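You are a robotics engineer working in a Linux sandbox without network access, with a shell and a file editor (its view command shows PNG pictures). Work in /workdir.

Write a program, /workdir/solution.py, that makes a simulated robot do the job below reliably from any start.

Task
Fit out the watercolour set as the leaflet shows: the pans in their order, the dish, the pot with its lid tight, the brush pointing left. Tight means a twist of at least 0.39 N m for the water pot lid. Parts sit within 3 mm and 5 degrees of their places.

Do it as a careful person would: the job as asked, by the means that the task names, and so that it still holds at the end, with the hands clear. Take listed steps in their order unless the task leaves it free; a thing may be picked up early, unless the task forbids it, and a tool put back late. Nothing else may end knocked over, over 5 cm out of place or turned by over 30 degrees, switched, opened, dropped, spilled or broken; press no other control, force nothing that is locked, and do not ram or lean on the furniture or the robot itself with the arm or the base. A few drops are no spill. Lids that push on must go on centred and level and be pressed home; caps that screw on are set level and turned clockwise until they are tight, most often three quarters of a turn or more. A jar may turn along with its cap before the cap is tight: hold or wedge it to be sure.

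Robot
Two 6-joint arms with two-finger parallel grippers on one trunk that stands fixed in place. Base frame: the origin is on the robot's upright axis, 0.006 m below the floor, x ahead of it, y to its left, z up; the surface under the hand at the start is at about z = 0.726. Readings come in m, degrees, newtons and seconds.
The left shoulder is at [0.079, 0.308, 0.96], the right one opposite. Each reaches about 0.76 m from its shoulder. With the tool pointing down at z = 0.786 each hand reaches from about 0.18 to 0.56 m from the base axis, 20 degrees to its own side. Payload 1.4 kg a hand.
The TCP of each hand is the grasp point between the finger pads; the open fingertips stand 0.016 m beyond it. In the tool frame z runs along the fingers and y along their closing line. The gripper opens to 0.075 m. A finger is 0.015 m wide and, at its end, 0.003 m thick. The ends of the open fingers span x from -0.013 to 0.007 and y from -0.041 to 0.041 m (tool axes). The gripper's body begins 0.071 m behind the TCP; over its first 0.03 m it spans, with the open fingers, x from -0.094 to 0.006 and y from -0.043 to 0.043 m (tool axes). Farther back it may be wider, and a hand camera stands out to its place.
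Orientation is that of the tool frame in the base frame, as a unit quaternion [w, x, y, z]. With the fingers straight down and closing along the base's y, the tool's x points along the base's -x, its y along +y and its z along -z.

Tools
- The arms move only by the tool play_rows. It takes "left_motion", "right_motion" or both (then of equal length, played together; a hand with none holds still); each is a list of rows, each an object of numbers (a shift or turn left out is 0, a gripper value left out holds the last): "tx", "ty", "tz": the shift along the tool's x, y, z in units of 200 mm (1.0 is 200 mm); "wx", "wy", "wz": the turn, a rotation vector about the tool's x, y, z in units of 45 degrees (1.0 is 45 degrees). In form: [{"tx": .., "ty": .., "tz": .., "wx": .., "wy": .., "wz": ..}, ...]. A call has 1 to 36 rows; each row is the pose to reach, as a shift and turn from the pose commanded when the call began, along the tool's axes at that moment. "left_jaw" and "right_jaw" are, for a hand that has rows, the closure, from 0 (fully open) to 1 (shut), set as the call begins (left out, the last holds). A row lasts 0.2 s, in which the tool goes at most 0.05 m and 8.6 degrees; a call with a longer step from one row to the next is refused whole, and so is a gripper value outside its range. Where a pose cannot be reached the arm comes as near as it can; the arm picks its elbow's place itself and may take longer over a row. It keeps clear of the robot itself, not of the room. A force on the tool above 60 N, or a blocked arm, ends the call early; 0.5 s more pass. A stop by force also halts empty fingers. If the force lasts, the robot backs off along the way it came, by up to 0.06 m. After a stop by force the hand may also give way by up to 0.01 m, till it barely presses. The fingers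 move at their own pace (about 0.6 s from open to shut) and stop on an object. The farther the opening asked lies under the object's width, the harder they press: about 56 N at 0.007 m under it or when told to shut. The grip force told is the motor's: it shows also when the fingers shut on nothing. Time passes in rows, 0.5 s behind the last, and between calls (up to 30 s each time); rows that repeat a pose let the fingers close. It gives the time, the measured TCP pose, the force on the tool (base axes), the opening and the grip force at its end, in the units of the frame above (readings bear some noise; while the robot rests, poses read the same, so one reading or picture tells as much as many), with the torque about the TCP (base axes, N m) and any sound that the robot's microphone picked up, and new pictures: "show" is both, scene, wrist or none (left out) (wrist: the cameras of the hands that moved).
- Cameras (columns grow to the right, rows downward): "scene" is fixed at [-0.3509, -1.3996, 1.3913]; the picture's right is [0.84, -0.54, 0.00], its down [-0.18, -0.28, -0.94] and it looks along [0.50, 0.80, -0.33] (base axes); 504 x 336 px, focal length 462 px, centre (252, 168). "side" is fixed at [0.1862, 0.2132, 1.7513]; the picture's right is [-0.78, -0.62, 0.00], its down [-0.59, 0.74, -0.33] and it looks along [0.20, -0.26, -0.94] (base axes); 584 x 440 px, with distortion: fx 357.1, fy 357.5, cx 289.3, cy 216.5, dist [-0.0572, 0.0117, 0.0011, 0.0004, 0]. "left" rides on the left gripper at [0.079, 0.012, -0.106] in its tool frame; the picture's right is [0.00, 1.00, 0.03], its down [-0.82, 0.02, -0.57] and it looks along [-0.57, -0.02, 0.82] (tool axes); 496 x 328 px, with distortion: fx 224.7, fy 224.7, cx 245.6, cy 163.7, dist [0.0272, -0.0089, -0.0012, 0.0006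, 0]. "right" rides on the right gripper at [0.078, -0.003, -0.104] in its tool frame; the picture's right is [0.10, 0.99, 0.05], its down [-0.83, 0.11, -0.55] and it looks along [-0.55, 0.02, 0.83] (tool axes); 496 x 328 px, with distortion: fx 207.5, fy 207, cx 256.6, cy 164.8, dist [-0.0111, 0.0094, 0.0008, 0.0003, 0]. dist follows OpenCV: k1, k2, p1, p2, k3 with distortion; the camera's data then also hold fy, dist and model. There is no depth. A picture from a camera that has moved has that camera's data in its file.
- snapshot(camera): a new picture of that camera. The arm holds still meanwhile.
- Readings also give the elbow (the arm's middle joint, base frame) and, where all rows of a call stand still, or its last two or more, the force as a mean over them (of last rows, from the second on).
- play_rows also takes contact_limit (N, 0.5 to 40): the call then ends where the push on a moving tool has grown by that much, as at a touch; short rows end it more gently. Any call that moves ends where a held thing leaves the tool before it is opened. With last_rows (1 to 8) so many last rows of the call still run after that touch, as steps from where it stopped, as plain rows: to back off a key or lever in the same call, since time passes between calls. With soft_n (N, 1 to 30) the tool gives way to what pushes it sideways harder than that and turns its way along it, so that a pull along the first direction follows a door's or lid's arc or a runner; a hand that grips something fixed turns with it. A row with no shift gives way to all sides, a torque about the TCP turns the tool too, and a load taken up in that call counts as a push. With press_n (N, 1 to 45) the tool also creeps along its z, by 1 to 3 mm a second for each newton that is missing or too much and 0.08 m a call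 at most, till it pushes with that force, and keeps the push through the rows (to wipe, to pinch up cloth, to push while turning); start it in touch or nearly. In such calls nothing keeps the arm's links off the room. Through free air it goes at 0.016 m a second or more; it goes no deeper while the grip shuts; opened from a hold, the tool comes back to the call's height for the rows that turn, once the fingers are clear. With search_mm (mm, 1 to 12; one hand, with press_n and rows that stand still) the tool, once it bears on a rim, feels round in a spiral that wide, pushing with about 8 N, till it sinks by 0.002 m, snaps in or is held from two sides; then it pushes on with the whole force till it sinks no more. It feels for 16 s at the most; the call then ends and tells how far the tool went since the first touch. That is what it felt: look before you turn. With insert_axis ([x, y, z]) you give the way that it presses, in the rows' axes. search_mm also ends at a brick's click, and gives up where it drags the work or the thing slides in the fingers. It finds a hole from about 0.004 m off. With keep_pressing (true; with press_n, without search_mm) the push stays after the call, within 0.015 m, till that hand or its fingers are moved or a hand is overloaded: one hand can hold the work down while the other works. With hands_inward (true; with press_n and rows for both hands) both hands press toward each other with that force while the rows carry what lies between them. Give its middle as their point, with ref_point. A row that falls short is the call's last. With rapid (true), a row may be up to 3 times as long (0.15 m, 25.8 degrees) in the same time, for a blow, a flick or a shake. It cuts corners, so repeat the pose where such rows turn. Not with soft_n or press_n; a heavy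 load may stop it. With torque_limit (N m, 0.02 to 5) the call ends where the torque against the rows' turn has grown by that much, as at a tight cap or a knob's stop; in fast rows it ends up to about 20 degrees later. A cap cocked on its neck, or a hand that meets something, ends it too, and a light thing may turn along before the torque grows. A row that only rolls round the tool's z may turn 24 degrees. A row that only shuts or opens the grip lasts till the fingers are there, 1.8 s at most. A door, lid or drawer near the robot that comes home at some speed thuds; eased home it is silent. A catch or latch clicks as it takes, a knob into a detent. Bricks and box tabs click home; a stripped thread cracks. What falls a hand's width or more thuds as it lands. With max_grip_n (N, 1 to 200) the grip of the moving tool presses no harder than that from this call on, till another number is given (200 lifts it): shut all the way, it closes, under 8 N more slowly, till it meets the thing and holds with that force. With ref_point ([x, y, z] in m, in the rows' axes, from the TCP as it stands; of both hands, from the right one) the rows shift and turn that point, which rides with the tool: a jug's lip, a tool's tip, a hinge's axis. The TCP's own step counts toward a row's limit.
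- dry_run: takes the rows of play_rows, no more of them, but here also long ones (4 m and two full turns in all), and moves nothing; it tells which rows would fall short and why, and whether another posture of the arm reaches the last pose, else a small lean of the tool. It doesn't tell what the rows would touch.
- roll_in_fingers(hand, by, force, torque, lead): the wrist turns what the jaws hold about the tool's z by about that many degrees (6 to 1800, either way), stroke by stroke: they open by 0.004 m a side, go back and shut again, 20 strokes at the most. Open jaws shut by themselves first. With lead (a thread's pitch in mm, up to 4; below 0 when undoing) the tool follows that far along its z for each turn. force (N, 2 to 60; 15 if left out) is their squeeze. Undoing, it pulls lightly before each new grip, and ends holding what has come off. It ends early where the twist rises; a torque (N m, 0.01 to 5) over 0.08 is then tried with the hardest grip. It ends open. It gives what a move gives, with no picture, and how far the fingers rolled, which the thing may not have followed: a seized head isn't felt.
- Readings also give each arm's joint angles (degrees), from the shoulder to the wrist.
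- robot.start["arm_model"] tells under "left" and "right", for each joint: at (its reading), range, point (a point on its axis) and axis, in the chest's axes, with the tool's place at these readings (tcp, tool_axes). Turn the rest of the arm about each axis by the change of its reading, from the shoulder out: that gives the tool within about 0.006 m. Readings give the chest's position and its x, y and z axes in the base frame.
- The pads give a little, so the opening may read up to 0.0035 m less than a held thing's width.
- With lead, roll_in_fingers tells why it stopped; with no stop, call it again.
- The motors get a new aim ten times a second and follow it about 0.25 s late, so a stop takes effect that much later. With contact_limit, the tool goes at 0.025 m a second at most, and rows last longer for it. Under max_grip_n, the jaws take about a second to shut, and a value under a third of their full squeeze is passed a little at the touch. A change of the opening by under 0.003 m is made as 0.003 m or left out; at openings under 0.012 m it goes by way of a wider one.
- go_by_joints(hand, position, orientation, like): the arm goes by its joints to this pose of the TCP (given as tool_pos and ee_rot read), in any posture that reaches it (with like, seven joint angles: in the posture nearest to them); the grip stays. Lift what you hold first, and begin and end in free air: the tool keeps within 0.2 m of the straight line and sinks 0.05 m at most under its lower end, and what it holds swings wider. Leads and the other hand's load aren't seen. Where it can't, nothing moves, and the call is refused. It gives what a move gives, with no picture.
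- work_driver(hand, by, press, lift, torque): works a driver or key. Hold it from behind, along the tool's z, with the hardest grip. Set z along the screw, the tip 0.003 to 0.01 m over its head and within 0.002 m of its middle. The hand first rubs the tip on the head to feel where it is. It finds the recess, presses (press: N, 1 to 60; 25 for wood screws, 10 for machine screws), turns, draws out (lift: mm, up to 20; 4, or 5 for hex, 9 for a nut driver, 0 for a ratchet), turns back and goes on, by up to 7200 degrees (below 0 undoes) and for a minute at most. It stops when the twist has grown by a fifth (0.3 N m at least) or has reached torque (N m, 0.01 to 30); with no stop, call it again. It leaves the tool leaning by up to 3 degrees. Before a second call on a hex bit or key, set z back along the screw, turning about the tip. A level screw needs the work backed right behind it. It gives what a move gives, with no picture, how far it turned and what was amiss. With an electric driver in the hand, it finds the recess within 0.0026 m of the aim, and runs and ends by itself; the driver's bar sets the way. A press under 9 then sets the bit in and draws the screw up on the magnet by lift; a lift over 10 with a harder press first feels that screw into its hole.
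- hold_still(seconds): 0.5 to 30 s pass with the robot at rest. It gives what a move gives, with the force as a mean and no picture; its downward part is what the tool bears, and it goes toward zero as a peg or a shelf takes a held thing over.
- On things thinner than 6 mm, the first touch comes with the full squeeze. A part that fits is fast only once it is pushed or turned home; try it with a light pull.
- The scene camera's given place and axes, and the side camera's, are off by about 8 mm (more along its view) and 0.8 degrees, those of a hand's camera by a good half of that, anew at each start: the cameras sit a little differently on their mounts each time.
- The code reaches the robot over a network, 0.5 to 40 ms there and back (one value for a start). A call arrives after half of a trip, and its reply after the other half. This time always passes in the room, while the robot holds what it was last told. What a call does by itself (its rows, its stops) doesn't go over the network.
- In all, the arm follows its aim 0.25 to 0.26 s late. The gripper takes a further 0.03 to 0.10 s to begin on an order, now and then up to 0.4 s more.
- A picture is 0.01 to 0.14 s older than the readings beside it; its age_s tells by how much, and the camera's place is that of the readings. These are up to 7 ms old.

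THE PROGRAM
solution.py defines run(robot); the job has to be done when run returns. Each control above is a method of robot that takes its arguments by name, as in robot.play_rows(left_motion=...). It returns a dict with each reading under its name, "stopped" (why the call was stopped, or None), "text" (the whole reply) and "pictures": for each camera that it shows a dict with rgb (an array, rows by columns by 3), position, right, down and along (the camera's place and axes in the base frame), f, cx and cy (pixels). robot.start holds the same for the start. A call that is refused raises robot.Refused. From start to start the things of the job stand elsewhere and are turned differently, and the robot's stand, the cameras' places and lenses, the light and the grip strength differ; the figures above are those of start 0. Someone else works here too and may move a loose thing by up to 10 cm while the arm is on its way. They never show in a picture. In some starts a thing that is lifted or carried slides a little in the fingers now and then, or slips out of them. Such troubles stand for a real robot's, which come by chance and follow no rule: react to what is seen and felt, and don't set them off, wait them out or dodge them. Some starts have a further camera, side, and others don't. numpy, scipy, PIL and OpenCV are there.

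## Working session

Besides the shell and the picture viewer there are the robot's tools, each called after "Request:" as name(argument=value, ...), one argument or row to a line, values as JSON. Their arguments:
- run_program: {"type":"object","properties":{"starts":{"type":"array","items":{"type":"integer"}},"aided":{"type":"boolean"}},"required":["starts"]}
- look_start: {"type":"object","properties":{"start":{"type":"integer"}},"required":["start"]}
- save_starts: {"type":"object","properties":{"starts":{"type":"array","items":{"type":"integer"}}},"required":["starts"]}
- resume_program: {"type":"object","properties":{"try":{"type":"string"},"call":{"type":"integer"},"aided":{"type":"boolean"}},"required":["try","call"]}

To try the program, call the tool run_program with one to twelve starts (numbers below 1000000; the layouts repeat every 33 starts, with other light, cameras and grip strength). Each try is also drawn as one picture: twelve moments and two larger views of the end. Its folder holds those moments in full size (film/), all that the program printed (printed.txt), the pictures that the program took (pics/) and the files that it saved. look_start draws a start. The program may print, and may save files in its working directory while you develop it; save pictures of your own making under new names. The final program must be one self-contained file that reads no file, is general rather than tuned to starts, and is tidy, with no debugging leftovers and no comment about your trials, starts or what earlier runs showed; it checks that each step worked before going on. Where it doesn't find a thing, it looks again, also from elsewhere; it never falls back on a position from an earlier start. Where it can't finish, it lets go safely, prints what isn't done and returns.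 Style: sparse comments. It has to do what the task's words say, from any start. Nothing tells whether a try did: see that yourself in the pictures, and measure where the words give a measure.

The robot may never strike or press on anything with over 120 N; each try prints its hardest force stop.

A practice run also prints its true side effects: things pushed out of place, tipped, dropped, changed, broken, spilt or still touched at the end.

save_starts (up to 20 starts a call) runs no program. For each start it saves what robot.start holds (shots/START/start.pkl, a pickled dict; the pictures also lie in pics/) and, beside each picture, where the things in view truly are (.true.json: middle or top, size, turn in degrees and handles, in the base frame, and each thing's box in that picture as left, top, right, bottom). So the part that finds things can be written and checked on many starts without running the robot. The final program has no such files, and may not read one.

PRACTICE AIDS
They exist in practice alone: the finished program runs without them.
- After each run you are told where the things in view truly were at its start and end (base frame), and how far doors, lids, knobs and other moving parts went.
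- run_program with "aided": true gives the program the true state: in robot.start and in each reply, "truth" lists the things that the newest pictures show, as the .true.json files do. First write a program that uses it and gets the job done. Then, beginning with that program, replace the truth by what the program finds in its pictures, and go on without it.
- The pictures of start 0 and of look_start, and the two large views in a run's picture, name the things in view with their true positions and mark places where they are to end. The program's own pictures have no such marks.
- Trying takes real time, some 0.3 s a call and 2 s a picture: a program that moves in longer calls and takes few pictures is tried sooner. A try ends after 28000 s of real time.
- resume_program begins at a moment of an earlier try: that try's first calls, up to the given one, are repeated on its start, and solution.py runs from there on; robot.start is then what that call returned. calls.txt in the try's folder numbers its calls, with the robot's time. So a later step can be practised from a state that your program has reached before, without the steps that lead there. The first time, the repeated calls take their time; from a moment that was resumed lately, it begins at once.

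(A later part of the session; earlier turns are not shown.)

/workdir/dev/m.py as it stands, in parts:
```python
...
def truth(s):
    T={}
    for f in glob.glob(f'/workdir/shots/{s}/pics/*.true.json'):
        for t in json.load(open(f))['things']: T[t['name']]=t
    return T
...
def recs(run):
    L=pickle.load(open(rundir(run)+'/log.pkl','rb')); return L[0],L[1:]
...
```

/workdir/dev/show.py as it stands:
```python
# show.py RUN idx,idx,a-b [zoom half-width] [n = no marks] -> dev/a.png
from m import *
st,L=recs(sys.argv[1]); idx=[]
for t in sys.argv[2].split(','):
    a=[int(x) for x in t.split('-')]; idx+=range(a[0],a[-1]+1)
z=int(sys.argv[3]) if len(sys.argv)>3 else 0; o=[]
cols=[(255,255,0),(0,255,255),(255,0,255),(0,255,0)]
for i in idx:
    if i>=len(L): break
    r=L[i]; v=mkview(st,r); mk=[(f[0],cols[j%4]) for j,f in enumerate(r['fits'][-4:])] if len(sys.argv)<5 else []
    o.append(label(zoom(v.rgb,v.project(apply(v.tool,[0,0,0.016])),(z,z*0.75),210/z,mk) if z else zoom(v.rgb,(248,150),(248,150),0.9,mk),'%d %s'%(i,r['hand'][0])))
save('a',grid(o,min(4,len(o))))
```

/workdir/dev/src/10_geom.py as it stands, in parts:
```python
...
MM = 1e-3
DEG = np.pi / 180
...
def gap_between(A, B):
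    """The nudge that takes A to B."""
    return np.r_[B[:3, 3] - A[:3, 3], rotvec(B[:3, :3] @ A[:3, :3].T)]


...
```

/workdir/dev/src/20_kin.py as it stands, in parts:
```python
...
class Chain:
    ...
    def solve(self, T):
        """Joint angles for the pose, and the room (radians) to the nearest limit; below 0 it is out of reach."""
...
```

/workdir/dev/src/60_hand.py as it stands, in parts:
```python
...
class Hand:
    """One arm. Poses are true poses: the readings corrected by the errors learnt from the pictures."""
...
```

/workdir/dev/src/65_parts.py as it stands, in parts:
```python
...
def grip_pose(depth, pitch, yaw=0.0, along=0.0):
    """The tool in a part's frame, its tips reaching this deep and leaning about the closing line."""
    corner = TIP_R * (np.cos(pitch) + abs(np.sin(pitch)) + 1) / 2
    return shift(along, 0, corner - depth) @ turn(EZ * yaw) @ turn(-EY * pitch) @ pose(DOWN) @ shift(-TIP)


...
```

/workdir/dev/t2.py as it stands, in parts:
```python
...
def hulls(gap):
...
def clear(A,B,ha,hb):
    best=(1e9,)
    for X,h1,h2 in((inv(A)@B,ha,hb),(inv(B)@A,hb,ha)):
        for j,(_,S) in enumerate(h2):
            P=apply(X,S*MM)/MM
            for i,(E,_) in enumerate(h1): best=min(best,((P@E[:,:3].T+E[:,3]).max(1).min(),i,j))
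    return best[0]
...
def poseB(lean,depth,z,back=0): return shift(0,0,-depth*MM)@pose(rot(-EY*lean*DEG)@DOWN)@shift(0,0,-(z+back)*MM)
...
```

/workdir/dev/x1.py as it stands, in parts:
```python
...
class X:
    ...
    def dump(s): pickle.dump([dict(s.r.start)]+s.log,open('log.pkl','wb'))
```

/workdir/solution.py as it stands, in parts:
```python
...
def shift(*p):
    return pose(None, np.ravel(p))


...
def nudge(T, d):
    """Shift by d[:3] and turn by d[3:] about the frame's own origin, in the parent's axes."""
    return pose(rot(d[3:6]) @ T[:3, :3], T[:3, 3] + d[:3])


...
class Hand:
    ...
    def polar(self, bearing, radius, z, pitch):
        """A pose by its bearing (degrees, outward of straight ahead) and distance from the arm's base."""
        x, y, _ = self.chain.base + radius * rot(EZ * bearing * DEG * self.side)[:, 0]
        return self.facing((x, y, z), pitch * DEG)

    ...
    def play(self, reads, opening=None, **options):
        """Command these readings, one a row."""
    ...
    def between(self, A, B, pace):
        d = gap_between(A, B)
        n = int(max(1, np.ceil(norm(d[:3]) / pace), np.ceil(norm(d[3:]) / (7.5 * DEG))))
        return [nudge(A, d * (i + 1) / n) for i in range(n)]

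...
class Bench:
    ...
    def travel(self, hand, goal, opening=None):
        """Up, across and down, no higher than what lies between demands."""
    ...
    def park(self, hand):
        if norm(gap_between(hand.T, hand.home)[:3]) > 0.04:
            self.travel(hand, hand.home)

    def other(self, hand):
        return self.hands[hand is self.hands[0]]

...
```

```bash
cd /workdir/dev && sed -i '/^print(.yaw/,$d' t2.py && cat >> t2.py <<'E'
print('yaw   ',np.arange(0,91,10))
for gap in(42,):
  hb=hulls(gap)
  for lean,depth,z,pitch in((90,47,9,0),(95,47,9,0),(100,47,9,0),(105,47,9,0),(110,45,9,0),(100,44,6,0),(100,47,9,10),(100,47,9,20),(100,47,9,35),(110,45,9,35)):
    print(gap,lean,depth,z,pitch,np.array([clear(grip_pose(9*MM,pitch*DEG,y*DEG),poseB(lean,depth,z),ha,hb) for y in range(0,91,10)]).round().astype(int))
E
python t2.py; cd ..; for s in 1 10; do echo == $s; grep -E "TROUBLE|HOME|plan|stroke|left behind|meeting|CALL|assign|gap" runs/018_start$s/notes.txt | grep -v "pan " | cut -c1-170 | tail -40; done
```

```text
yaw    [ 0 10 20 30 40 50 60 70 80 90]
42 90 47 9 0 [7 6 3 3 3 2 3 2 1 0]
42 95 47 9 0 [10  8  5  4  5  4  4  4  4  4]
42 100 47 9 0 [12  9  7  7  6  7  7  7  7  7]
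42 105 47 9 0 [14 11 10  9  9  9  9  9 10 10]
42 110 45 9 0 [13 12 11 10 11 10 10 10 11 11]
42 100 44 6 0 [9 6 5 3 4 4 4 4 4 3]
42 100 47 9 10 [12 10  8  7  6  7  7  7  8  8]
42 100 47 9 20 [13 10  9  6  6  7  7  8  9 10]
42 100 47 9 35 [ 6  4  2  5  7  6  7  8  9 10]
42 110 45 9 35 [16 14 12 10  9 10 10 11 12 13]
== 1
#39 assign dish 0.108 (np.float64(4.547233872302945), array([ 354.93, -342.47, 744.61]), array([0.68, 0.69, 0.68]))
#39 assign pot 0.205 (np.float64(1.92090557630046), array([ 296.93, -417.28, 767.47]), array([0.04, 0.16, 0.15]))
#39 assign lid 0.0885 (np.float64(5.779766116068689), array([ 461.54, -401.6 , 739.6 ]), array([0.24, 0.25, 0.27]))
#39 assign brush 0.0728 (np.float64(7.239440386763727), array([ 562.36, -391.89, 742.16]), array([0.55, 0.39, 0.3 ]))
#39 plan pot 0.00444 0.00222 0.00222 0.00222 right pitch 10 width 44 False
#40 plan pot 0.00444 0.00222 0.00222 0.00222 right pitch 10 width 44 False
#43 gap 43.2 44
#65 HOME pot 0.886 -1.33 0.238 [-1. -1.11 0.57]
#65 plan lid 0.00444 0.00222 0.00222 0.00222 right pitch 10 width 44.8 False
#71 gap 43.9 44.8
#81 HOME lid 0.908 -0.538 7.01 [-0.05 -1.05 0.07]
#81 plan lid 0.00444 0.00222 0.00222 0.00222 right pitch 10 width 44.8 False
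#82 plan lid 0.00444 0.00222 0.00222 0.00222 right pitch 10 width 44.8 False
#87 gap 43.9 44.8
#98 TROUBLE right hand: it fell short
#99 TROUBLE right hand: it fell short
#100 TROUBLE right hand: it fell short
#101 TROUBLE right hand: it fell short
#102 TROUBLE right hand: it fell short
#103 TROUBLE right hand: it fell short
#104 TROUBLE right hand: it fell short
#105 TROUBLE right hand: it fell short
#105 stroke 1 right 0 150
== 10
#39 assign dish 0.111 (np.float64(4.39228286424223), array([ 536.08, -218.59, 742.93]), array([0.95, 0.94, 0.85]))
#39 assign pot 0.0841 (np.float64(6.1367336620621895), array([ 540.99, -293.08, 774.68]), array([0.09, 0.32, 0.31]))
#39 assign lid 0.128 (np.float64(3.677925851117926), array([ 628.53, -248.53, 737.96]), array([0.23, 0.24, 0.23]))
#39 assign brush 0.4 (np.float64(0.501545734145686), array([ 714.29, -182.88, 740.51]), array([0.66, 0.41, 0.37]))
#48 assign brush 0.4 (np.float64(0.501545734145686), array([ 714.29, -182.88, 740.51]), array([0.66, 0.41, 0.37]))
#57 assign brush 0.185 (np.float64(2.2518088294853076), array([ 713.61, -181.66, 740.51]), array([0.66, 0.41, 0.37]))
#57 plan pot 2.46 0.00222 inf 0.876 right pitch 10 width 43.7 [337.72 -43.48 765.62]
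#65 gap 42.6 43.7
#67 plan pot 1.26 0.389 0.876 0.876 left pitch 28 width 43.7 False
#68 plan pot 1.26 0.388 0.876 0.876 left pitch 28 width 43.7 False
#73 TROUBLE the pot isn't where it was
#74 assign pot 1 False
#77 assign pot 1 False
#83 assign pot 0.163 (np.float64(2.6711234399999997), array([335.03, -43.11, 765.62]), array([0.08, 0.3 , 0.31]))
#83 plan pot 1.25 0.389 0.859 0.859 left pitch 28 width 43.7 False
#86 gap 42.3 43.7
#99 TROUBLE left hand: it fell short
#101 plan pot 1.26 0.389 0.875 0.875 left pitch 28 width 43.7 False
#105 gap 42.6 43.7
#123 CALL 626 play_rows None left hand out of reach, approached as far as the arm can: row 1 (row 1: the arm can't take that pose from this posture; short by 0.0 m and 4.
#124 HOME pot 0.374 -0.332 0.477 [-0.5 -0.04 -0.01]
#124 plan lid 2.78 0.298 inf 0.863 right pitch 28 width 44.5 [332.28 -13.98 728.9 ]
#128 gap 43.5 44.5
#130 plan lid 1.25 0.389 0.863 0.863 left pitch 28 width 44.5 False
#133 gap 43.5 44.5
#147 HOME lid 1.28 1.45 0.315 [ 0.25 -1.54 -1.14]
#147 stroke 4.39 left 35 90
```

```bash
cd /workdir; grep -E "^#(4[3-9]|5|6[0-5]|7[2-9]|8|9|10)" runs/018_start1/notes.txt | grep -vE "holder [01]\.[789]|reach|(pot|lid) (1|0\.[89])" | cut -c1-150 | head -70; cd dev; python show.py 018_start1 0,2,6,8,12,13,14,15,16,17,26,27,28,29,30,31
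```

```text
#43 gap 43.2 44
#44 corner [-0. -0.] 0
#46 AT [-0.51 -4.37 6.76 -0.86 -0.24 -0.07] slack 1.75 F [-0.7, -0.2, 2.2]
#47 AT [-1.04 -0.35 4.55 -0.16 -0.27 -0.11] slack 2.08 F [-0.5, -0.2, 1.7]
#48 AT [ 0.41 -1.14 3.08 0.11 -0.21 -0.4 ] slack 3.73 F [3.4, 2.6, -2.3]
#49 AT [ 0.58 2.22 4.21 0.46 -0.11 -0.26] slack 4.49 F [0.2, 1.0, -3.8]
#50 AT [ 0.84 2.07 6.38 0.4 0.07 -0.29] slack 3.3 F [-2.1, -0.8, -2.1]
#51 AT [ 1.12 1.99 6.37 0.36 0.06 -0.03] slack 1.82 F [-2.6, -1.8, -0.9]
#52 AT [ 1.52 0.34 4.59 -0.15 -0.15 0.07] slack 2.33 F [-3.0, -1.8, -0.5]
#53 AT [ 0.59 -3.28 -0.56 -0.72 -0.41 0.38] slack 1.6 F [-1.3, -1.0, 0.9]
#54 AT [ 0.47 -2.88 -0.99 -0.51 -0.32 0.38] slack -0.274 F [-1.3, -1.7, 14.9]
#55 AT [ 0.42 -2.06 -1.4 -0.38 -0.36 0.36] slack -1.71 F [-2.6, -1.4, 21.0]
#56 pot 0.524 54 [ 5.06 -0.03 -1.18 0. 0.01 0. ] loose 0.431 4.59
#56 holder 1 199 [-0.2 -0.15 0.34 0.14 -0.02 0.04]
#56 AT [ 0.37 -2.59 -1.58 -4.4 -0.29 0.24] slack -1.75 F [-0.3, -0.2, 19.1]
#57 pot 0.46 46 [-0.49 0.07 0.77 0. -0. 0. ] loose 0.297 8.73
#57 AT [-0.59 1.85 -8.08 -7.53 3.64 -0.54] slack 3.29 F [4.7, 0.2, -2.4]
#58 pot 0.765 75 [ 0.26 -0.04 -0.04 0. 0. 0. ] loose -0.00189 0.198
#58 AT [ -0.28 3.07 -13.05 0.28 0.23 -0. ] slack 3.25 F [3.8, -0.1, -1.3]
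#59 pot 0.77 77 [ 0.12 -0.01 0.03 0. 0. 0. ] loose 0.00344 0.201
#59 AT [ -0.28 3.1 -12.12 0.95 -0.06 -0.01] slack 1.38 F [4.3, -0.1, -4.0]
#60 pot 0.755 74 [ 0.11 -0.03 0.02 0. 0. 0. ] loose 0.00852 0.183
#60 AT [ -0.23 3.14 -12.8 0.99 -0.25 -0.1 ] slack 0.798 F [-0.4, -3.0, 1.2]
#61 pot 0.765 75 [ 0.09 -0.03 0. 0. 0. 0. ] loose 0.00508 0.181
#61 AT [ -0.23 3.08 -13.03 0.28 0.02 -0.2 ] slack -0.307 F [-1.0, -2.0, 1.1]
#62 pot 0.765 75 [ 0.06 0.01 0.03 0. -0. 0. ] loose 0.00328 0.195
#62 AT [ -0.26 3.07 -14. 0.45 0.26 -0.3 ] slack -0.146 F [5.0, -0.6, 0.3]
#63 pot 0.765 75 [-0.22 -0.01 0.12 0. 0. -0. ] loose 0.00864 0.148
#63 AT [ -0.25 3.06 -14.01 0.47 0.25 -0.27] slack 0.101 F [2.1, -0.9, 2.0]
#64 pot 0.786 77 [-0.08 0.01 0.07 0. 0. -0. ] loose -0.00429 0.133
#64 AT [ -0.25 3.04 -14.01 0.45 0.26 -0.27] slack 0.171 F [1.3, -0.6, 1.8]
#65 plan lid 0.00444 0.00222 0.00222 0.00222 right pitch 10 width 44.8 False
#72 corner [-1.3 -1.3] 0
#74 AT [ 2.8 -1.4 5.57 -4.27 6.02 -0.11] slack 2.12 F [-0.1, -0.6, 2.1]
#75 lid 0.785 51 [-0.71 0.64 0.74 -0. -0. -0. ] loose 0.121 4.76
#75 AT [ 2.85 1.02 3.78 -3.47 0.63 0.15] slack 2.31 F [2.0, 0.3, -0.2]
#76 AT [ 2.53 2.03 3.75 -3.45 5.2 -0.67] slack 3.46 F [-0.6, 1.3, -0.9]
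#77 AT [ 0.7 2.72 1.11 -3.58 5.62 -0.1 ] slack 1.49 F [-3.8, -1.2, 0.6]
#78 holder 1 231 [ 0.07 -0.12 0.09 -0.01 -0.01 -0.04]
#78 AT [ 0. -0.66 -1.6 -3.61 6.13 0.11] slack 1.66 F [1.8, 1.0, 1.2]
#79 holder 1 232 [-0.38 0.48 -0.38 -0.04 0.06 0.11]
#79 AT [-1. -0.31 -3.26 -3.86 6.3 0.12] slack 2.01 F [-4.5, -0.7, 2.9]
#80 AT [-0.19 0.49 -6.03 -0.18 0.3 0.58] slack 2.49 F [3.0, 1.1, 3.5]
#81 plan lid 0.00444 0.00222 0.00222 0.00222 right pitch 10 width 44.8 False
#82 plan lid 0.00444 0.00222 0.00222 0.00222 right pitch 10 width 44.8 False
#87 gap 43.9 44.8
#88 corner [-1.3 -1.3] 4.86e-05
#90 AT [ 2.51 1.77 5.74 -4.21 5.64 -0.21] slack 1.88 F [1.8, -0.1, 4.7]
#91 AT [ 2.62 1.45 5.29 -4.01 6.02 -0.13] slack -3.47 F [1.5, -5.2, 22.5]
#92 AT [ 2.08 0.91 5.41 -3.34 5.54 0.47] slack -3.71 F [0.8, -9.0, 27.5]
#93 AT [ 1.92 0.81 5.56 -3.05 5.19 0.91] slack -4.31 F [-0.4, -7.9, 29.2]
#94 AT [ 1.96 1.03 5.45 -3.36 5.21 0.38] slack -4.61 F [-0.2, -8.1, 30.8]
#95 AT [ 1.7 1.22 5.62 -3.8 5.04 0.09] slack -5.15 F [0.7, -10.2, 37.5]
#96 AT [ 0.83 0.3 5.91 -3.24 5.1 -0.27] slack -5.4 F [3.3, -12.1, 42.4]
#97 AT [ 0.53 -0.11 5.86 -3.39 5.45 -0.31] slack -5.88 F [-0.4, -12.7, 43.3]
#98 AT [ 0.14 -0.21 5.88 -3.46 5.45 -0.19] slack -5.96 F [-0.9, -13.0, 40.7]
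#98 TROUBLE right hand: it fell short
#99 TROUBLE right hand: it fell short
#100 TROUBLE right hand: it fell short
#101 TROUBLE right hand: it fell short
#102 TROUBLE right hand: it fell short
#103 TROUBLE right hand: it fell short
#104 TROUBLE right hand: it fell short
#105 TROUBLE right hand: it fell short
#105 stroke 1 right 0 150
#106 lid 0.222 16 [ 2.66 -11.89 0.2 0. -0. 0. ] loose 0.0337 5.87
#106 Traceback (most recent call last): File "solution.py", line 1859, in run try: _run(_Spy(robot)) ~~~~^^^^^^^^^^^^^ File "solution.py", line 1819, 
#106 real time 804 cpu 71.8
```

View /workdir/dev/a.png

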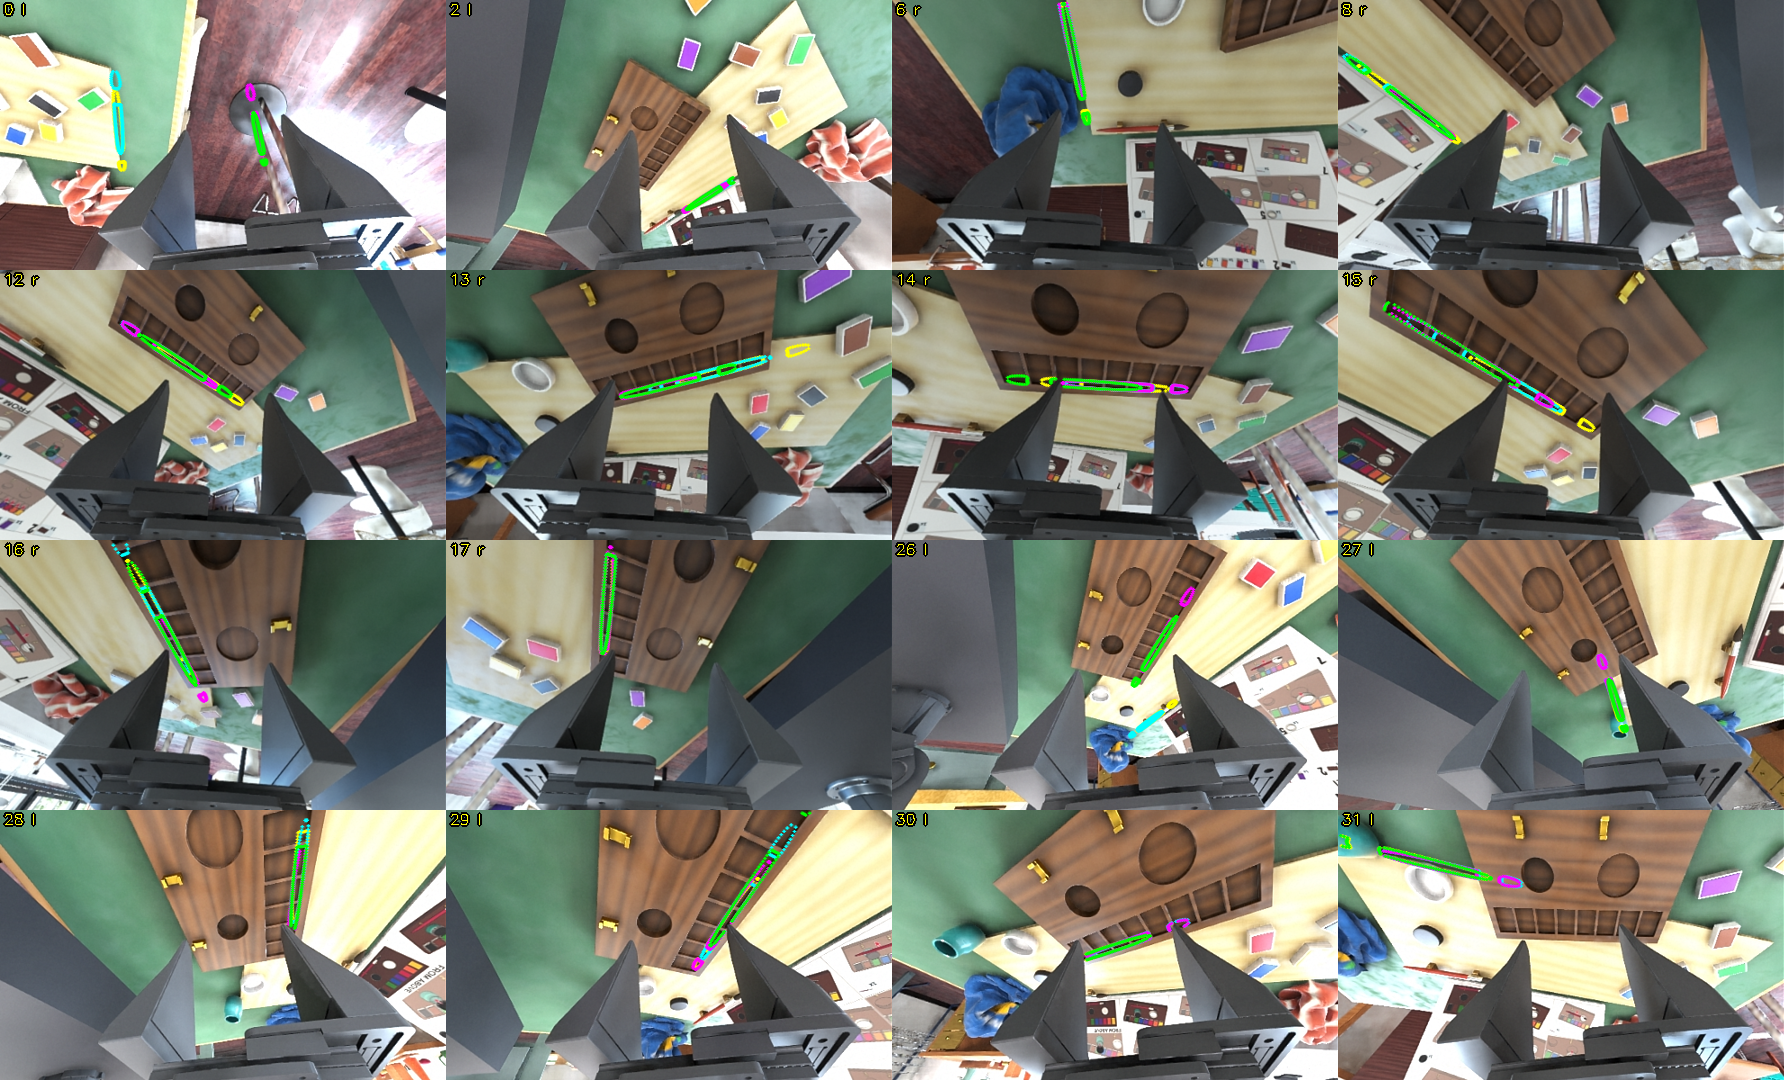

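```bash
cd /workdir/dev && cat > t.py <<'E'
from m import *
for run in ('017_start1','018_start1','017_start3','018_start3','017_start0','018_start0'):
    st,L=recs(run); T={t['name']:t for t in L[20]['reply']['truth']} if L[20]['reply'].get('truth') else {}
    print(run,T['walnut paint holder'],st['left_tool_pos'])
print(truth(1)['walnut paint holder'])
st,L=recs('018_start1')
for i in range(78,92):
    T={t['name']:t for t in L[i]['reply']['truth']}; print(i,[(T[n]['centre'],T[n]['tilt'],T[n]['yaw']) for n in('water pot','water pot lid')])
E
python t.py; cd ..; grep -E "^#(9[0-9]|11[0-9]|12[0-4]|14[7-9]|15)" runs/018_start10/notes.txt | grep -vE "holder (1|0\.[789])|(pot|lid) (1|0\.[789])" | cut -c1-130 | head -60; sed -n '/^5[12][0-9]/p' runs/018_start1/calls.txt | cut -c1-220 | head -12
```

```text
017_start1 {'name': 'walnut paint holder', 'centre': [0.335, -0.125, 0.745], 'size': [0.264, 0.166, 0.034], 'yaw': -88.0, 'tilt': 4, 'foot_top_z': [0.722, 0.769]} [0.3008, 0.3911, 0.9508]
018_start1 {'name': 'walnut paint holder', 'centre': [0.335, -0.125, 0.747], 'size': [0.28, 0.176, 0.036], 'yaw': -88.0, 'tilt': 4, 'foot_top_z': [0.722, 0.773]} [0.3011, 0.3904, 0.9509]
017_start3 {'name': 'walnut paint holder', 'centre': [0.447, -0.086, 0.745], 'size': [0.262, 0.165, 0.034], 'yaw': -180.0, 'tilt': 0, 'foot_top_z': [0.728, 0.762]} [0.2794, 0.43, 0.9957]
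018_start3 {'name': 'walnut paint holder', 'centre': [0.447, -0.086, 0.745], 'size': [0.262, 0.165, 0.034], 'yaw': -180.0, 'tilt': 0, 'foot_top_z': [0.728, 0.762]} [0.2794, 0.43, 0.9957]
017_start0 {'name': 'walnut paint holder', 'centre': [0.452, -0.096, 0.752], 'size': [0.259, 0.163, 0.033], 'yaw': -30.0, 'tilt': 0, 'foot_top_z': [0.735, 0.768]} [0.2896, 0.4134, 0.9546]
018_start0 {'name': 'walnut paint holder', 'centre': [0.452, -0.096, 0.752], 'size': [0.259, 0.163, 0.033], 'yaw': -30.0, 'tilt': 0, 'foot_top_z': [0.735, 0.768]} [0.2896, 0.4134, 0.9546]
{'name': 'walnut paint holder', 'centre': [0.335, -0.125, 0.745], 'size': [0.264, 0.166, 0.034], 'yaw': -88.0, 'tilt': 4, 'foot_top_z': [0.722, 0.769], 'box': [-16, 84, 74, 193]}
78 [([0.315, -0.179, 0.762], 4, -54.0), ([0.314, -0.181, 0.792], 10, 21.0)]
79 [([0.315, -0.179, 0.761], 4, -54.0), ([0.314, -0.18, 0.791], 11, 21.0)]
80 [([0.316, -0.179, 0.761], 4, -53.0), ([0.314, -0.179, 0.788], 5, 22.0)]
81 [([0.316, -0.179, 0.762], 4, -53.0), ([0.314, -0.179, 0.787], 4, 22.0)]
82 [([0.316, -0.179, 0.762], 4, -53.0), ([0.314, -0.179, 0.787], 4, 22.0)]
83 [([0.316, -0.179, 0.762], 4, -53.0), ([0.314, -0.179, 0.787], 4, 22.0)]
84 [([0.316, -0.179, 0.762], 4, -53.0), ([0.314, -0.179, 0.787], 4, 22.0)]
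85 [([0.316, -0.179, 0.762], 4, -53.0), ([0.314, -0.179, 0.787], 4, 22.0)]
86 [([0.316, -0.179, 0.762], 4, -53.0), ([0.314, -0.179, 0.787], 4, 22.0)]
87 [([0.316, -0.179, 0.762], 4, -53.0), ([0.314, -0.179, 0.787], 4, 22.0)]
88 [([0.318, -0.179, 0.78], 4, -53.0), ([0.316, -0.178, 0.806], 4, 22.0)]
89 [([0.32, -0.182, 0.792], 6, -24.0), ([0.319, -0.184, 0.817], 6, 51.0)]
90 [([0.316, -0.18, 0.773], 6, -23.0), ([0.316, -0.183, 0.799], 6, 52.0)]
91 [([0.316, -0.18, 0.773], 6, -23.0), ([0.316, -0.183, 0.798], 6, 52.0)]
#90 AT [ 0.03 -0.25 0.95 0.17 0.16 -0.21] slack 8.67 F [5.3, -3.2, -0.4]
#91 AT [-2.51 1.96 -0.17 0.4 0.43 -0.26] slack 12.9 F [9.5, -5.7, -2.3]
#92 AT [ 0.66 -0.94 6.05 -0.22 -0.25 -0.25] slack 12 F [0.4, 0.1, -3.5]
#93 AT [ 0.51 -0.76 6.91 -0.26 -0.3 -0.23] slack 10.4 F [-1.5, 2.0, -2.7]
#94 AT [-0.29 -0.01 3.63 -0.08 -0.1 -0.22] slack 6.83 F [3.9, -3.0, -0.5]
#95 pot 0.692 72 [-1.07 0.26 0.33 0. -0. 0. ] loose 0.0278 0.547
#95 AT [ 2.74 -2.15 -1.86 -0.3 -0.54 -0.21] slack 5.9 F [-8.5, 5.5, 1.7]
#96 AT [ 3.19 -2.1 -2.6 -0.4 -0.69 0.02] slack 4.74 F [-7.5, 3.9, 0.6]
#97 pot 0.663 69 [-0.47 0.09 0.2 0. -0. 0. ] loose 0.0245 0.592
#97 AT [ 3.87 -2.53 -4.2 -0.73 -1.09 0.07] slack -0.321 F [0.2, 0.2, 5.3]
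#98 pot 0.615 64 [-0.46 0.12 0.23 0. -0. 0. ] loose 0.0399 0.525
#98 AT [ 3.82 -2.52 -4.51 -0.3 -0.57 0.05] slack -2.53 F [-8.8, 5.6, 4.0]
#99 pot 0.625 65 [-0.62 0.14 0.27 0. -0. 0. ] loose 0.0454 0.55
#99 AT [ 3.85 -2.53 -4.36 -0.55 -0.83 0.05] slack -2.95 F [-1.9, 2.3, 3.7]
#99 TROUBLE left hand: it fell short
#110 AT [ 3.46 -2.95 10.47 -0.58 -0.85 0.32] slack 4.58 F [-9.5, 5.1, -1.6]
#111 AT [ 1.41 -0.98 7.01 -0.21 -0.34 0.25] slack 2.77 F [-7.5, 3.3, 0.7]
#112 AT [-3.71 3.58 -0.38 0.65 0.57 0.23] slack 7.41 F [4.0, -2.4, 1.4]
#113 AT [ 2.62 -2.33 8.77 -0.37 -0.54 0.2 ] slack 4.41 F [-10.7, 5.8, 0.8]
#114 pot 0.692 74 [ 0.07 0.05 -0.03 -0. -0. 0. ] loose 0.00737 0.72
#114 AT [ 0.27 -0.47 5.63 0.05 0.06 0.19] slack 3.83 F [-11.0, 5.8, 1.0]
#115 AT [-2.49 1.76 -0.34 0.26 0.16 -0.26] slack 3.5 F [5.3, -3.3, 5.3]
#116 AT [ 2.81 -1.55 -3.78 -0.29 -0.36 -0.25] slack 3.69 F [-8.2, 3.2, 1.0]
#117 AT [ 2.96 -1.78 -9.34 -0.31 -0.33 -0.27] slack 2.61 F [-9.9, 5.9, 0.8]
#118 pot 0.67 67 [-0.51 0.2 0.34 0. -0. 0. ] loose 0.00708 0.13
#118 AT [ 3.16 -1.88 -14.06 -0.64 -0.65 -0.22] slack 2.33 F [8.9, -5.4, 2.3]
#119 AT [ 2.98 -1.74 -11.44 -0.41 -0.44 -0.02] slack 0.463 F [3.4, -0.9, 0.9]
#120 pot 0.663 67 [-0.47 0.16 0.34 0. -0. 0. ] loose 0.0052 0.123
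#120 AT [ 3.09 -1.73 -13.17 -0.26 -0.5 0.16] slack -0.0568 F [-2.7, 3.3, -1.0]
#121 pot 0.657 65 [-0.36 0.12 0.35 0. 0. 0. ] loose -0.00426 0.113
#121 AT [ 3.19 -1.82 -14.23 -0.23 -0.89 0.2 ] slack -0.333 F [10.5, -3.6, 1.3]
#122 pot 0.653 66 [0.34 0.01 0.11 0. 0. 0. ] loose 0.0112 0.23
#122 AT [ 3.04 -1.69 -12.86 0.23 0.3 -0.29] slack -1.12 F [-8.1, 5.2, -0.3]
#123 pot 0.636 63 [0.12 0.07 0.1 0. 0. 0. ] loose -0.0205 0.226
#123 AT [ 3.01 -1.77 -14.23 -0.34 -0.25 -0.45] slack -0.934 F [8.9, -3.5, 2.5]
#123 CALL 626 play_rows None left hand out of reach, approached as far as the arm can: row 1 (row 1: the arm can't take that pose 
#124 HOME pot 0.374 -0.332 0.477 [-0.5 -0.04 -0.01]
#124 plan lid 2.78 0.298 inf 0.863 right pitch 28 width 44.5 [332.28 -13.98 728.9 ]
#147 stroke 4.39 left 35 90
#148 reach 19 [ -3.5 3.13 -24.09 0.5 0.01 0.55]
#149 reach 19 [ 5.53 -3.8 8.81 -0.73 -0.94 -0.04]
#150 reach 19 [-4.94 4.36 -9.48 0.55 1.33 -0.03]
#151 reach 19 [ 5.17 -1.43 5.44 -0.59 -0.69 -0.2 ]
#152 reach 19 [-5.47 2.4 -6.59 0.28 0.92 -0.39]
#153 reach 19 [ 4.84 -3.21 9.78 -0.62 -0.92 -0.37]
#154 Traceback (most recent call last): File "solution.py", line 1859, in run try: _run(_Spy(robot)) ~~~~^^^^^^^^^^^^^ File "solut
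#154 real time 959 cpu 81.9
510 487.1 s play_rows
511 490.8 s play_rows
512 490.8 s snapshot
513 495.6 s play_rows
514 496.4 s go_by_joints
515 498.3 s play_rows
516 499.4 s play_rows
517 501.3 s play_rows
518 503.8 s play_rows
519 507.5 s play_rows
520 507.6 s snapshot
521 512.3 s play_rows
```

```bash
cd /workdir/dev && cat > t.py <<'E'
from m import *
st,L=recs('018_start10')
class R: start=st
h=Hand(R,'left')
for a,b in((87,100),(108,124),(148,156)):
  prev=None
  for i in range(a,min(b,len(L))):
    r=L[i]; qc,room=h.chain.solve(r['cmd']); q=h.chain.solve(r['reading'])[0]
    if prev is not None: print(i,'dcmd',((qc-prev[0])/DEG)[:4].round(2),'dq',((q-prev[1])/DEG)[:4].round(2),'lead',((qc-q)/DEG)[:4].round(2),'xyz',(gap_between(r['reading'],r['cmd'])[:3]*1000).round(1),'room %.0f'%(room/DEG))
    prev=qc,q
  print(q/DEG)
E
python t.py; cat exp5.py | head -30; python show.py 018_start10 107,109,114,120 60
```

```text
88 dcmd [-32.29  14.6  -33.04 -12.97] dq [-32.16  13.81 -33.07 -11.46] lead [ 0.05  0.24  0.04 -0.95] xyz [ 1.9 -2.8 -1.3] room 12
89 dcmd [ 0.25  0.83  3.2  -4.59] dq [ 0.3   1.48  2.07 -4.01] lead [ 0.   -0.41  1.17 -1.53] xyz [ 0.9 -1.8 -0.5] room 15
90 dcmd [ 0.01 -0.69  1.15 -0.55] dq [ 0.03 -0.07  0.54 -0.37] lead [-0.01 -1.03  1.78 -1.71] xyz [ 0.7 -1.2  2.4] room 16
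91 dcmd [-0.02 -0.68  0.46 -0.  ] dq [-0.08 -0.79  1.53 -0.57] lead [ 0.05 -0.91  0.71 -1.14] xyz [ 2.4 -3.3  6.6] room 16
92 dcmd [-0.01 -0.12 -0.78  0.33] dq [ 0.03 -0.36 -0.41 -0.13] lead [ 0.01 -0.67  0.33 -0.68] xyz [ 2.1 -2.3  5.8] room 16
93 dcmd [-0.    0.15 -0.16  0.36] dq [-0.01 -0.17  0.21 -0.01] lead [ 0.02 -0.34 -0.05 -0.31] xyz [ 1.7 -1.9  4.2] room 16
94 dcmd [ 0.02  0.9  -0.07 -0.39] dq [-0.08  0.53 -0.19  0.14] lead [ 0.13  0.02  0.08 -0.85] xyz [ 1.9 -2.8  0.6] room 15
95 dcmd [ 0.02  0.83 -0.03 -0.64] dq [ 0.11  0.83  0.02 -1.43] lead [ 0.04  0.03  0.03 -0.06] xyz [-0.4 -1.1 -0.4] room 15
96 dcmd [ 0.   -0.18  0.54  0.29] dq [-0.06 -0.15  0.48 -0.43] lead [ 0.1  -0.    0.08  0.66] xyz [-3.6 -0.6 -1.5] room 16
97 dcmd [ 0.    0.48  0.55 -0.23] dq [-0.09 -0.21  1.16 -1.34] lead [ 0.19  0.69 -0.53  1.77] xyz [-7.2 -0.  -6.6] room 16
98 dcmd [ 0.01  0.66 -1.14  1.81] dq [ 0.12  1.06 -2.25  1.89] lead [0.08 0.29 0.58 1.68] xyz [-10.4   2.5  -8.8] room 15
99 dcmd [ 0.02 -0.58  1.01  0.23] dq [ 0.05 -0.55  1.16 -0.88] lead [0.05 0.26 0.44 2.8 ] xyz [-13.7   4.   -9.2] room 16
[27.774 65.729 50.137 32.403 97.401 10.202]
109 dcmd [ 0.06 -0.04 -1.02  0.65] dq [ 0.18 -0.29 -0.32 -0.17] lead [-0.03 -0.11 -0.23 -0.38] xyz [ 2.9 -0.6  3.1] room 15
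110 dcmd [-0.03  0.32 -0.8   0.9 ] dq [-0.11  0.01 -0.95  0.4 ] lead [ 0.05  0.2  -0.08  0.12] xyz [-0.7  0.1 -1.7] room 14
111 dcmd [-0.07  0.34  0.27  0.38] dq [-0.13  0.35 -0.06  0.42] lead [0.12 0.19 0.25 0.08] xyz [-2.4 -0.2 -3.5] room 14
112 dcmd [-0.02  0.11  0.13  0.14] dq [ 0.06 -0.1   1.37 -0.16] lead [ 0.04  0.39 -0.99  0.37] xyz [ 1.5 -1.7  1.2] room 14
113 dcmd [-0.06  0.07 -1.16  0.18] dq [-0.02 -0.02 -1.47 -0.01] lead [-0.    0.49 -0.68  0.56] xyz [-0.8 -0.6 -1.9] room 13
114 dcmd [-0.03  0.04  0.59  0.02] dq [ 0.02  0.55 -0.6   0.89] lead [-0.06 -0.02  0.51 -0.31] xyz [-1.2  0.2 -2.4] room 14
115 dcmd [-0.01  0.09  1.4  -1.59] dq [-0.04 -0.42  2.22 -1.56] lead [-0.03  0.49 -0.31 -0.34] xyz [ 0.8 -1.4 -2.7] room 15
116 dcmd [-0.05  0.91 -0.97 -0.21] dq [-0.05  1.18 -1.3  -0.65] lead [-0.03  0.22  0.02  0.1 ] xyz [-1.4 -0.3 -2.6] room 14
117 dcmd [ 0.09  0.13  1.03 -0.63] dq [ 0.08  0.4   0.43 -0.88] lead [-0.02 -0.05  0.62  0.36] xyz [-3.9  1.6 -3.7] room 15
118 dcmd [ 0.11 -0.09  1.07 -0.49] dq [ 0.04 -0.31  1.73 -1.8 ] lead [ 0.06  0.17 -0.05  1.67] xyz [-6.6  2.3 -4. ] room 16
119 dcmd [ 0.11  0.18 -0.68  1.45] dq [ 0.11  0.08 -0.71  0.95] lead [ 0.06  0.27 -0.02  2.16] xyz [-8.8  3.2 -5.8] room 15
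120 dcmd [ 0.08 -0.04  0.46  0.19] dq [ 0.05  0.18  0.04 -0.07] lead [0.09 0.05 0.41 2.42] xyz [-11.3   3.9  -6.3] room 16
121 dcmd [ 0.02 -0.29  0.59  0.25] dq [ 0.18 -0.46  1.16 -0.97] lead [-0.07  0.22 -0.16  3.64] xyz [-13.5   5.2  -6.6] room 16
122 dcmd [-0.11 -0.   -0.3   1.12] dq [-0.21 -0.08 -0.52  1.83] lead [0.03 0.29 0.06 2.93] xyz [-12.8   3.6  -7.3] room 16
123 dcmd [ 0.14 -1.56  3.39 -2.16] dq [ 0.08 -1.42  3.31 -2.69] lead [0.1  0.14 0.14 3.46] xyz [-14.6   4.4  -7.1] room 19
[27.799 64.999 53.477 30.309 96.917  9.588]
149 dcmd [ 0.1   0.15  5.24 -4.9 ] dq [ 0.12 -0.1   7.02 -5.26] lead [ 0.1  -0.34 -0.3  -0.07] xyz [ 2.4 -1.3  5.5] room 17
150 dcmd [-0.01  0.29 -2.34  0.89] dq [ 0.16  0.01 -3.06  0.45] lead [-0.06 -0.06  0.41  0.36] xyz [-2.   2.5 -2.2] room 15
151 dcmd [-0.2   0.12  1.55 -0.28] dq [-0.26 -0.12  2.67 -0.21] lead [ 0.01  0.18 -0.7   0.29] xyz [ 1.5 -1.1  1.9] room 16
152 dcmd [-0.22  0.25 -1.54  0.26] dq [-0.23  0.87 -3.59  0.83] lead [ 0.01 -0.44  1.35 -0.28] xyz [-3.7  1.  -3.4] room 15
153 dcmd [-0.01 -0.58  2.37 -0.94] dq [ 0.02 -0.41  3.44 -0.93] lead [-0.01 -0.61  0.28 -0.29] xyz [ 0.5 -1.9  4.4] room 17
154 dcmd [-0.03 -0.13 -1.71  0.58] dq [ 0.12 -0.09 -2.52  0.51] lead [-0.15 -0.65  1.09 -0.22] xyz [-2.3  1.3 -0.1] room 15
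[ 31.199  62.459  48.527  39.194 115.918  39.761]
def run(robot):
    import pickle
    b = Handler(robot); out = []; rng = np.random.default_rng(0)
    for h in b.hands:
        n = 0
        while n < 150:
            y, z = rng.uniform(-0.2, 0.45) * h.side, rng.uniform(0.74, 0.86)
            R = h.facing((0.25, y, z), rng.uniform(-20, 50) * DEG, rng.uniform(-100, 100) * DEG) @ turn(EX * rng.uniform(-25, 25) * DEG)
            P = [pose(R, (x, y, z)) for x in np.arange(0.33, 0.15, -0.006)][:30]
            if min(h.chain.solve(T)[1] for T in P[:18]) < 2 * DEG: continue
            n += 1; arc = h.arc(h.command, shift(0.04,0,0.02) @ P[0]); pre = [arc[int(i)] for i in np.linspace(0, len(arc) - 1, 6)]
            rows = [dict(zip(("tx", "ty", "tz", "wx", "wy", "wz"), (gap_between(np.eye(4), inv(h.command) @ T) / ROW_UNITS).tolist())) for T in pre + P]
            try: t = robot._r.dry_run(**{h.name + '_motion': rows})['text']
            except robot.Refused as e: t = 'REFUSED %s' % e
            out.append((h.name, pre + P, t))
    pickle.dump(out, open('dry.pkl', 'wb'))
    h = b.hands[1]
    def q(T):
        v = rotvec(T); return np.r_[np.cos(norm(v) / 2), unit(v) * np.sin(norm(v) / 2)].tolist()
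    for T in (h.polar(0, 0.4, 0.9, 10), h.polar(-20, 0.3, 0.85, 0)):
        b.travel(h, T); print('lag', gap_between(h.command, h.reading) / U)
        for G in (h.reading, shift(0, 0, 0.02) @ h.reading, h.reading):
            t0 = h.reply['time']
            h.reply = robot.go_by_joints(hand=h.name, position=G[:3, 3].tolist(), orientation=q(G), like=list(h.reply[h.name + '_joint angles']))
            print('gbj', gap_between(G, h.reading) / U, round(h.reply['time'] - t0, 1)); h.command = G
```

View /workdir/dev/a.png

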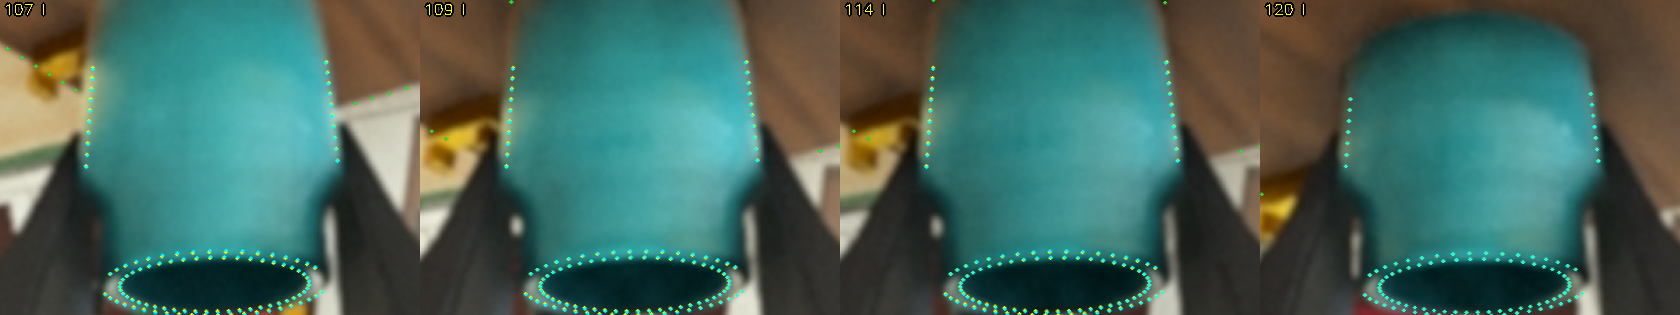

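```bash
cd /workdir/dev && head -40 exp1.py | cut -c1-200; ls ../runs | cut -d_ -f1 | uniq -c | tr '\n' ' '; ls -d ../runs/*start3[345]; grep -A28 "^def run" ../runs/*_start33/solution.py | cut -c1-190 | head -50
```

```text
def aimed(hand, target, distance, roll, pitch):
    sight = unit([-0.3, 0, 0.95])
    for more in np.arange(0, 50, 5) * DEG:
        T = hand.facing(target, pitch + more, roll) @ shift(-hand.mount[:3, 3] - distance * sight)
        if hand.room(T) > 5 * DEG and T[2,3]>target[2]+0.06: return T
def settle(hand, T, tol=0.5*MM, n=5):
    for i in range(n):
        d = gap_between(hand.T, T)
        if norm(d[:3]) < tol and norm(d[3:])<1*DEG: break
        hand.step(d * np.repeat([0.7, 0.5], 3))
def run(robot):
    hands = [Hand(robot, n) for n in ('left', 'right')]
    TT = {t['name']: t for t in robot.start['truth']}
    views = []; k = MM
    park = lambda h: h.swing_to(h.facing(np.r_[h.chain.base[:2] + [0.22, h.side * 0.08], 0.96]))
    for h in hands: park(h)
    for h in hands:
        vs = []
        for bearing, radial, z, pitch in ((10, 0.2, 0.95, -12), (20, 0.36, 1.0, 15), (-12, 0.40, 1.0, 20), (-28, 0.30, 1.03, 10), (-42, 0.42, 1.0, 20), (-50, 0.28, 0.98, 0)):
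            T = h.facing(np.r_[(h.chain.base + radial * rot(EZ * bearing * DEG * h.side)[:, 0])[:2], z], pitch * DEG)
            note(h.name, h.room(T) / DEG)
            h.swing_to(T, opening=OPEN); vs.append(h.look())
        park(h)
        note('mount', h.learn_mount(vs)); views += [h.locate(v) for v in vs]
    S = []
    def add(v, f): e = inv(f.T) @ v.T; S.append((v.hand, v.reading, pose(e, e[:3, 3] / k)))
    for v in views:
        f = find_holder(v, 0.75, k); note(f and f.support)
        if f: add(v, f); H = f.T
    H, k = learn_errors(hands, S, H, k); note(H[:3, 3] * 1000, heading(H) / DEG, slope(H) / DEG, k * 1e5)
    for h in hands:
        for dist, roll, pitch in ((0.33, 0, 0), (0.27, -55, 0), (0.22, -30, 10), (0.2, 0, 0), (0.22, 40, 15), (0.26, 70, 0)):
            T = aimed(h, H[:3, 3], dist, roll * DEG, pitch * DEG)
            if T is None: note('skip'); continue
            h.swing_to(T); v = h.look()
            f = fit_pose(v, lambda e: holder_shape(e, k), H, U * [10, 10, 10, 3, 3, 3], search=0.012, reaches=(5, 4, 3, 2, 1.5))
            note(f.support, gap_between(H, f.T) / U)
            if not whole_holder(f): f = find_holder(v, H[2, 3], k)
            if f: add(v, f); H, k = learn_errors(hands, S, H, k)
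        note(H[:3, 3] * 1000, heading(H) / DEG, slope(H) / DEG, k * 1e5)
      1 003       1 004       4 005       1 006       1 007       2 008       1 009      10 010       3 011       3 012       1 013       1 014       4 015       1 016       4 017       5 018 ../runs/011_start33
../runs/011_start34
../runs/011_start35
../runs/012_start33
../runs/012_start35
../runs/013_start35
../runs/016_start34
../runs/011_start33/solution.py:def run(robot):
../runs/011_start33/solution.py-    b = Bench(robot)
../runs/011_start33/solution.py-    views = b.calibrate(); note('calls', robot.n, b.holder[:3,3], b.k)
../runs/011_start33/solution.py-    for h in b.hands:
../runs/011_start33/solution.py-        b.park(b.other(h))
../runs/011_start33/solution.py-        p = b.holder[:3,3] + EZ*0.06; p = p - 0.05*rot(EZ*h.bearing(p))[:,0]
../runs/011_start33/solution.py-        T = next(T for T in (h.facing(p, a*DEG) for a in (10,20,30,40)) if h.room(T) > 6*DEG)
../runs/011_start33/solution.py-        b.travel(h, T)
../runs/011_start33/solution.py-        q0 = h.chain.solve(h.command)[0]
../runs/011_start33/solution.py-        def rec(tag, pic):
../runs/011_start33/solution.py-            qr = h.chain.solve(h.reading)[0]; qc = h.chain.solve(h.command)[0]; qv = None
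../runs/011_start33/solution.py-            if pic:
../runs/011_start33/solution.py-                v = h.look(); f = b.fit_holder(v); qv = h.chain.solve(h.read(b.holder @ inv(f.T) @ v.tool))[0]
../runs/011_start33/solution.py-                qr = h.chain.solve(v.reading)[0]
../runs/011_start33/solution.py-            R.append((h.name, tag, qc, qr, qv, np.array(h.reply[h.name+'_joint angles']), h.reading, None if not pic else b.holder @ inv(f.T) @ v.tool, h.T, h
../runs/011_start33/solution.py-        for j in range(6):
../runs/011_start33/solution.py-            a = [0.1,0.15,0.15,0.3,0.3,0.3][j]
../runs/011_start33/solution.py-            for i in [8,7,6,5,4,3,2,1,0,-1,-2,-3,-4,-3,-2,-1,0,1,2,3,4,5,6]:
../runs/011_start33/solution.py-                q = q0.copy(); q[j] += i*a*DEG
../runs/011_start33/solution.py-                h.play([h.chain.walk(q)[0]]*2); rec(('stair', j), h.name=='right' or j==0)
../runs/011_start33/solution.py-    _pickle.dump(R, open('R.pkl','wb'))
../runs/011_start33/solution.py-R = []
../runs/011_start33/solution.py-
../runs/011_start33/solution.py-
../runs/011_start33/solution.py-# ---- development only
../runs/011_start33/solution.py-import pickle as _pickle, time as _time, traceback as _tb
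../runs/011_start33/solution.py-np.set_printoptions(precision=2, suppress=True, linewidth=200)
../runs/011_start33/solution.py-_LOG, _TXT = [], []
../runs/011_start33/solution.py-U = np.array([MM] * 3 + [DEG] * 3)
--
../runs/011_start33/solution.py:def run(robot):
../runs/011_start33/solution.py-    t = _time.time()
../runs/011_start33/solution.py-    try: _run(_Spy(robot))
../runs/011_start33/solution.py-    except Exception: note(_tb.format_exc()); print(_tb.format_exc()[-600:])
../runs/011_start33/solution.py-    note('real time', _time.time() - t, 'cpu', _time.process_time())
../runs/011_start33/solution.py-    _pickle.dump([dict(robot.start)] + _LOG, open('log.pkl', 'wb'))
../runs/011_start33/solution.py-    open('notes.txt', 'w').write('\n'.join(_TXT) + '\n')
--
../runs/012_start33/solution.py:def run(robot):
../runs/012_start33/solution.py-    b = Bench(robot); h = b.hands[1]; rng = np.random.default_rng(0)
../runs/012_start33/solution.py-    for v in b.tour(h, [h.polar(*o) for o in HIGH[2:]]):
../runs/012_start33/solution.py-        f = find_holder(v, 0.75, MM)
../runs/012_start33/solution.py-        if f: b.holder = f.T; break
../runs/012_start33/solution.py-    p = b.holder[:3,3] + EZ*0.07; p = p - 0.03*rot(EZ*h.bearing(p))[:,0]
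../runs/012_start33/solution.py-    T = next(T for T in (h.facing(p, a*DEG) for a in (10,20,30,40)) if h.room(T) > 6*DEG)
../runs/012_start33/solution.py-    b.travel(h, T); b.holder = b.fit_holder(h.look(), 0.025).T; b.holder = b.fit_holder(h.look(), 0.01).T
../runs/012_start33/solution.py-    C0 = h.command
../runs/012_start33/solution.py-    W = lambda q: h.chain.walk(q)[0]
../runs/012_start33/solution.py-    A = np.array([0.7,0.8,0.5,1.6,1.6,1.6])*DEG
../runs/012_start33/solution.py-    for tag in ('dither', 'hold', 'fast', 'slow', 'down'):
```

```bash
cd /workdir/dev && cat > exp8.py <<'E'
def run(robot):
    import pickle
    b = Bench(robot); out = []
    for hi, args in ((0, (-25, 0.57, 0.85, 33)), (0, (-25, 0.42, 0.86, 10)), (1, (-20, 0.55, 0.86, 28))):
        h = b.hands[hi]; b.park(b.other(h)); b.travel(h, h.polar(*args)); C = h.reading
        for pi, (pace, gain, hold, smooth) in enumerate(((12, 1, 1, 0), (4, 1, 1, 0), (1, 1, 1, 0), (4, 1, 8, 0), (1, 1, 8, 0), (4, .5, 1, 0), (1, .5, 1, 0), (4, 0, 1, 0), (4, 0, 8, 0), (2, 1, 1, 8), (4, 1, 25, 0))):
            rng = np.random.default_rng(0)
            for t in range(8):
                G = shift(rng.uniform(-5, 5, 3) * MM) @ C
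                for it in range(4):
                    A = h.command; d = gap_between(h.reading, G) * (gain if it else 1); goal = nudge(A, d); rows = h.between(A, goal, pace * MM)
                    if smooth: rows = [nudge(A, d * (1 - np.cos(np.pi * (i + 1) / smooth)) / 2) for i in range(smooth)]
                    h.play(rows + [goal] * hold); out.append((hi, args, pi, t, it, G, h.command, h.reading))
    pickle.dump(out, open('servo.pkl', 'wb'))
E
cat src/*.py exp8.py dbg.py > ../solution.py
```

```text
(no output)
```

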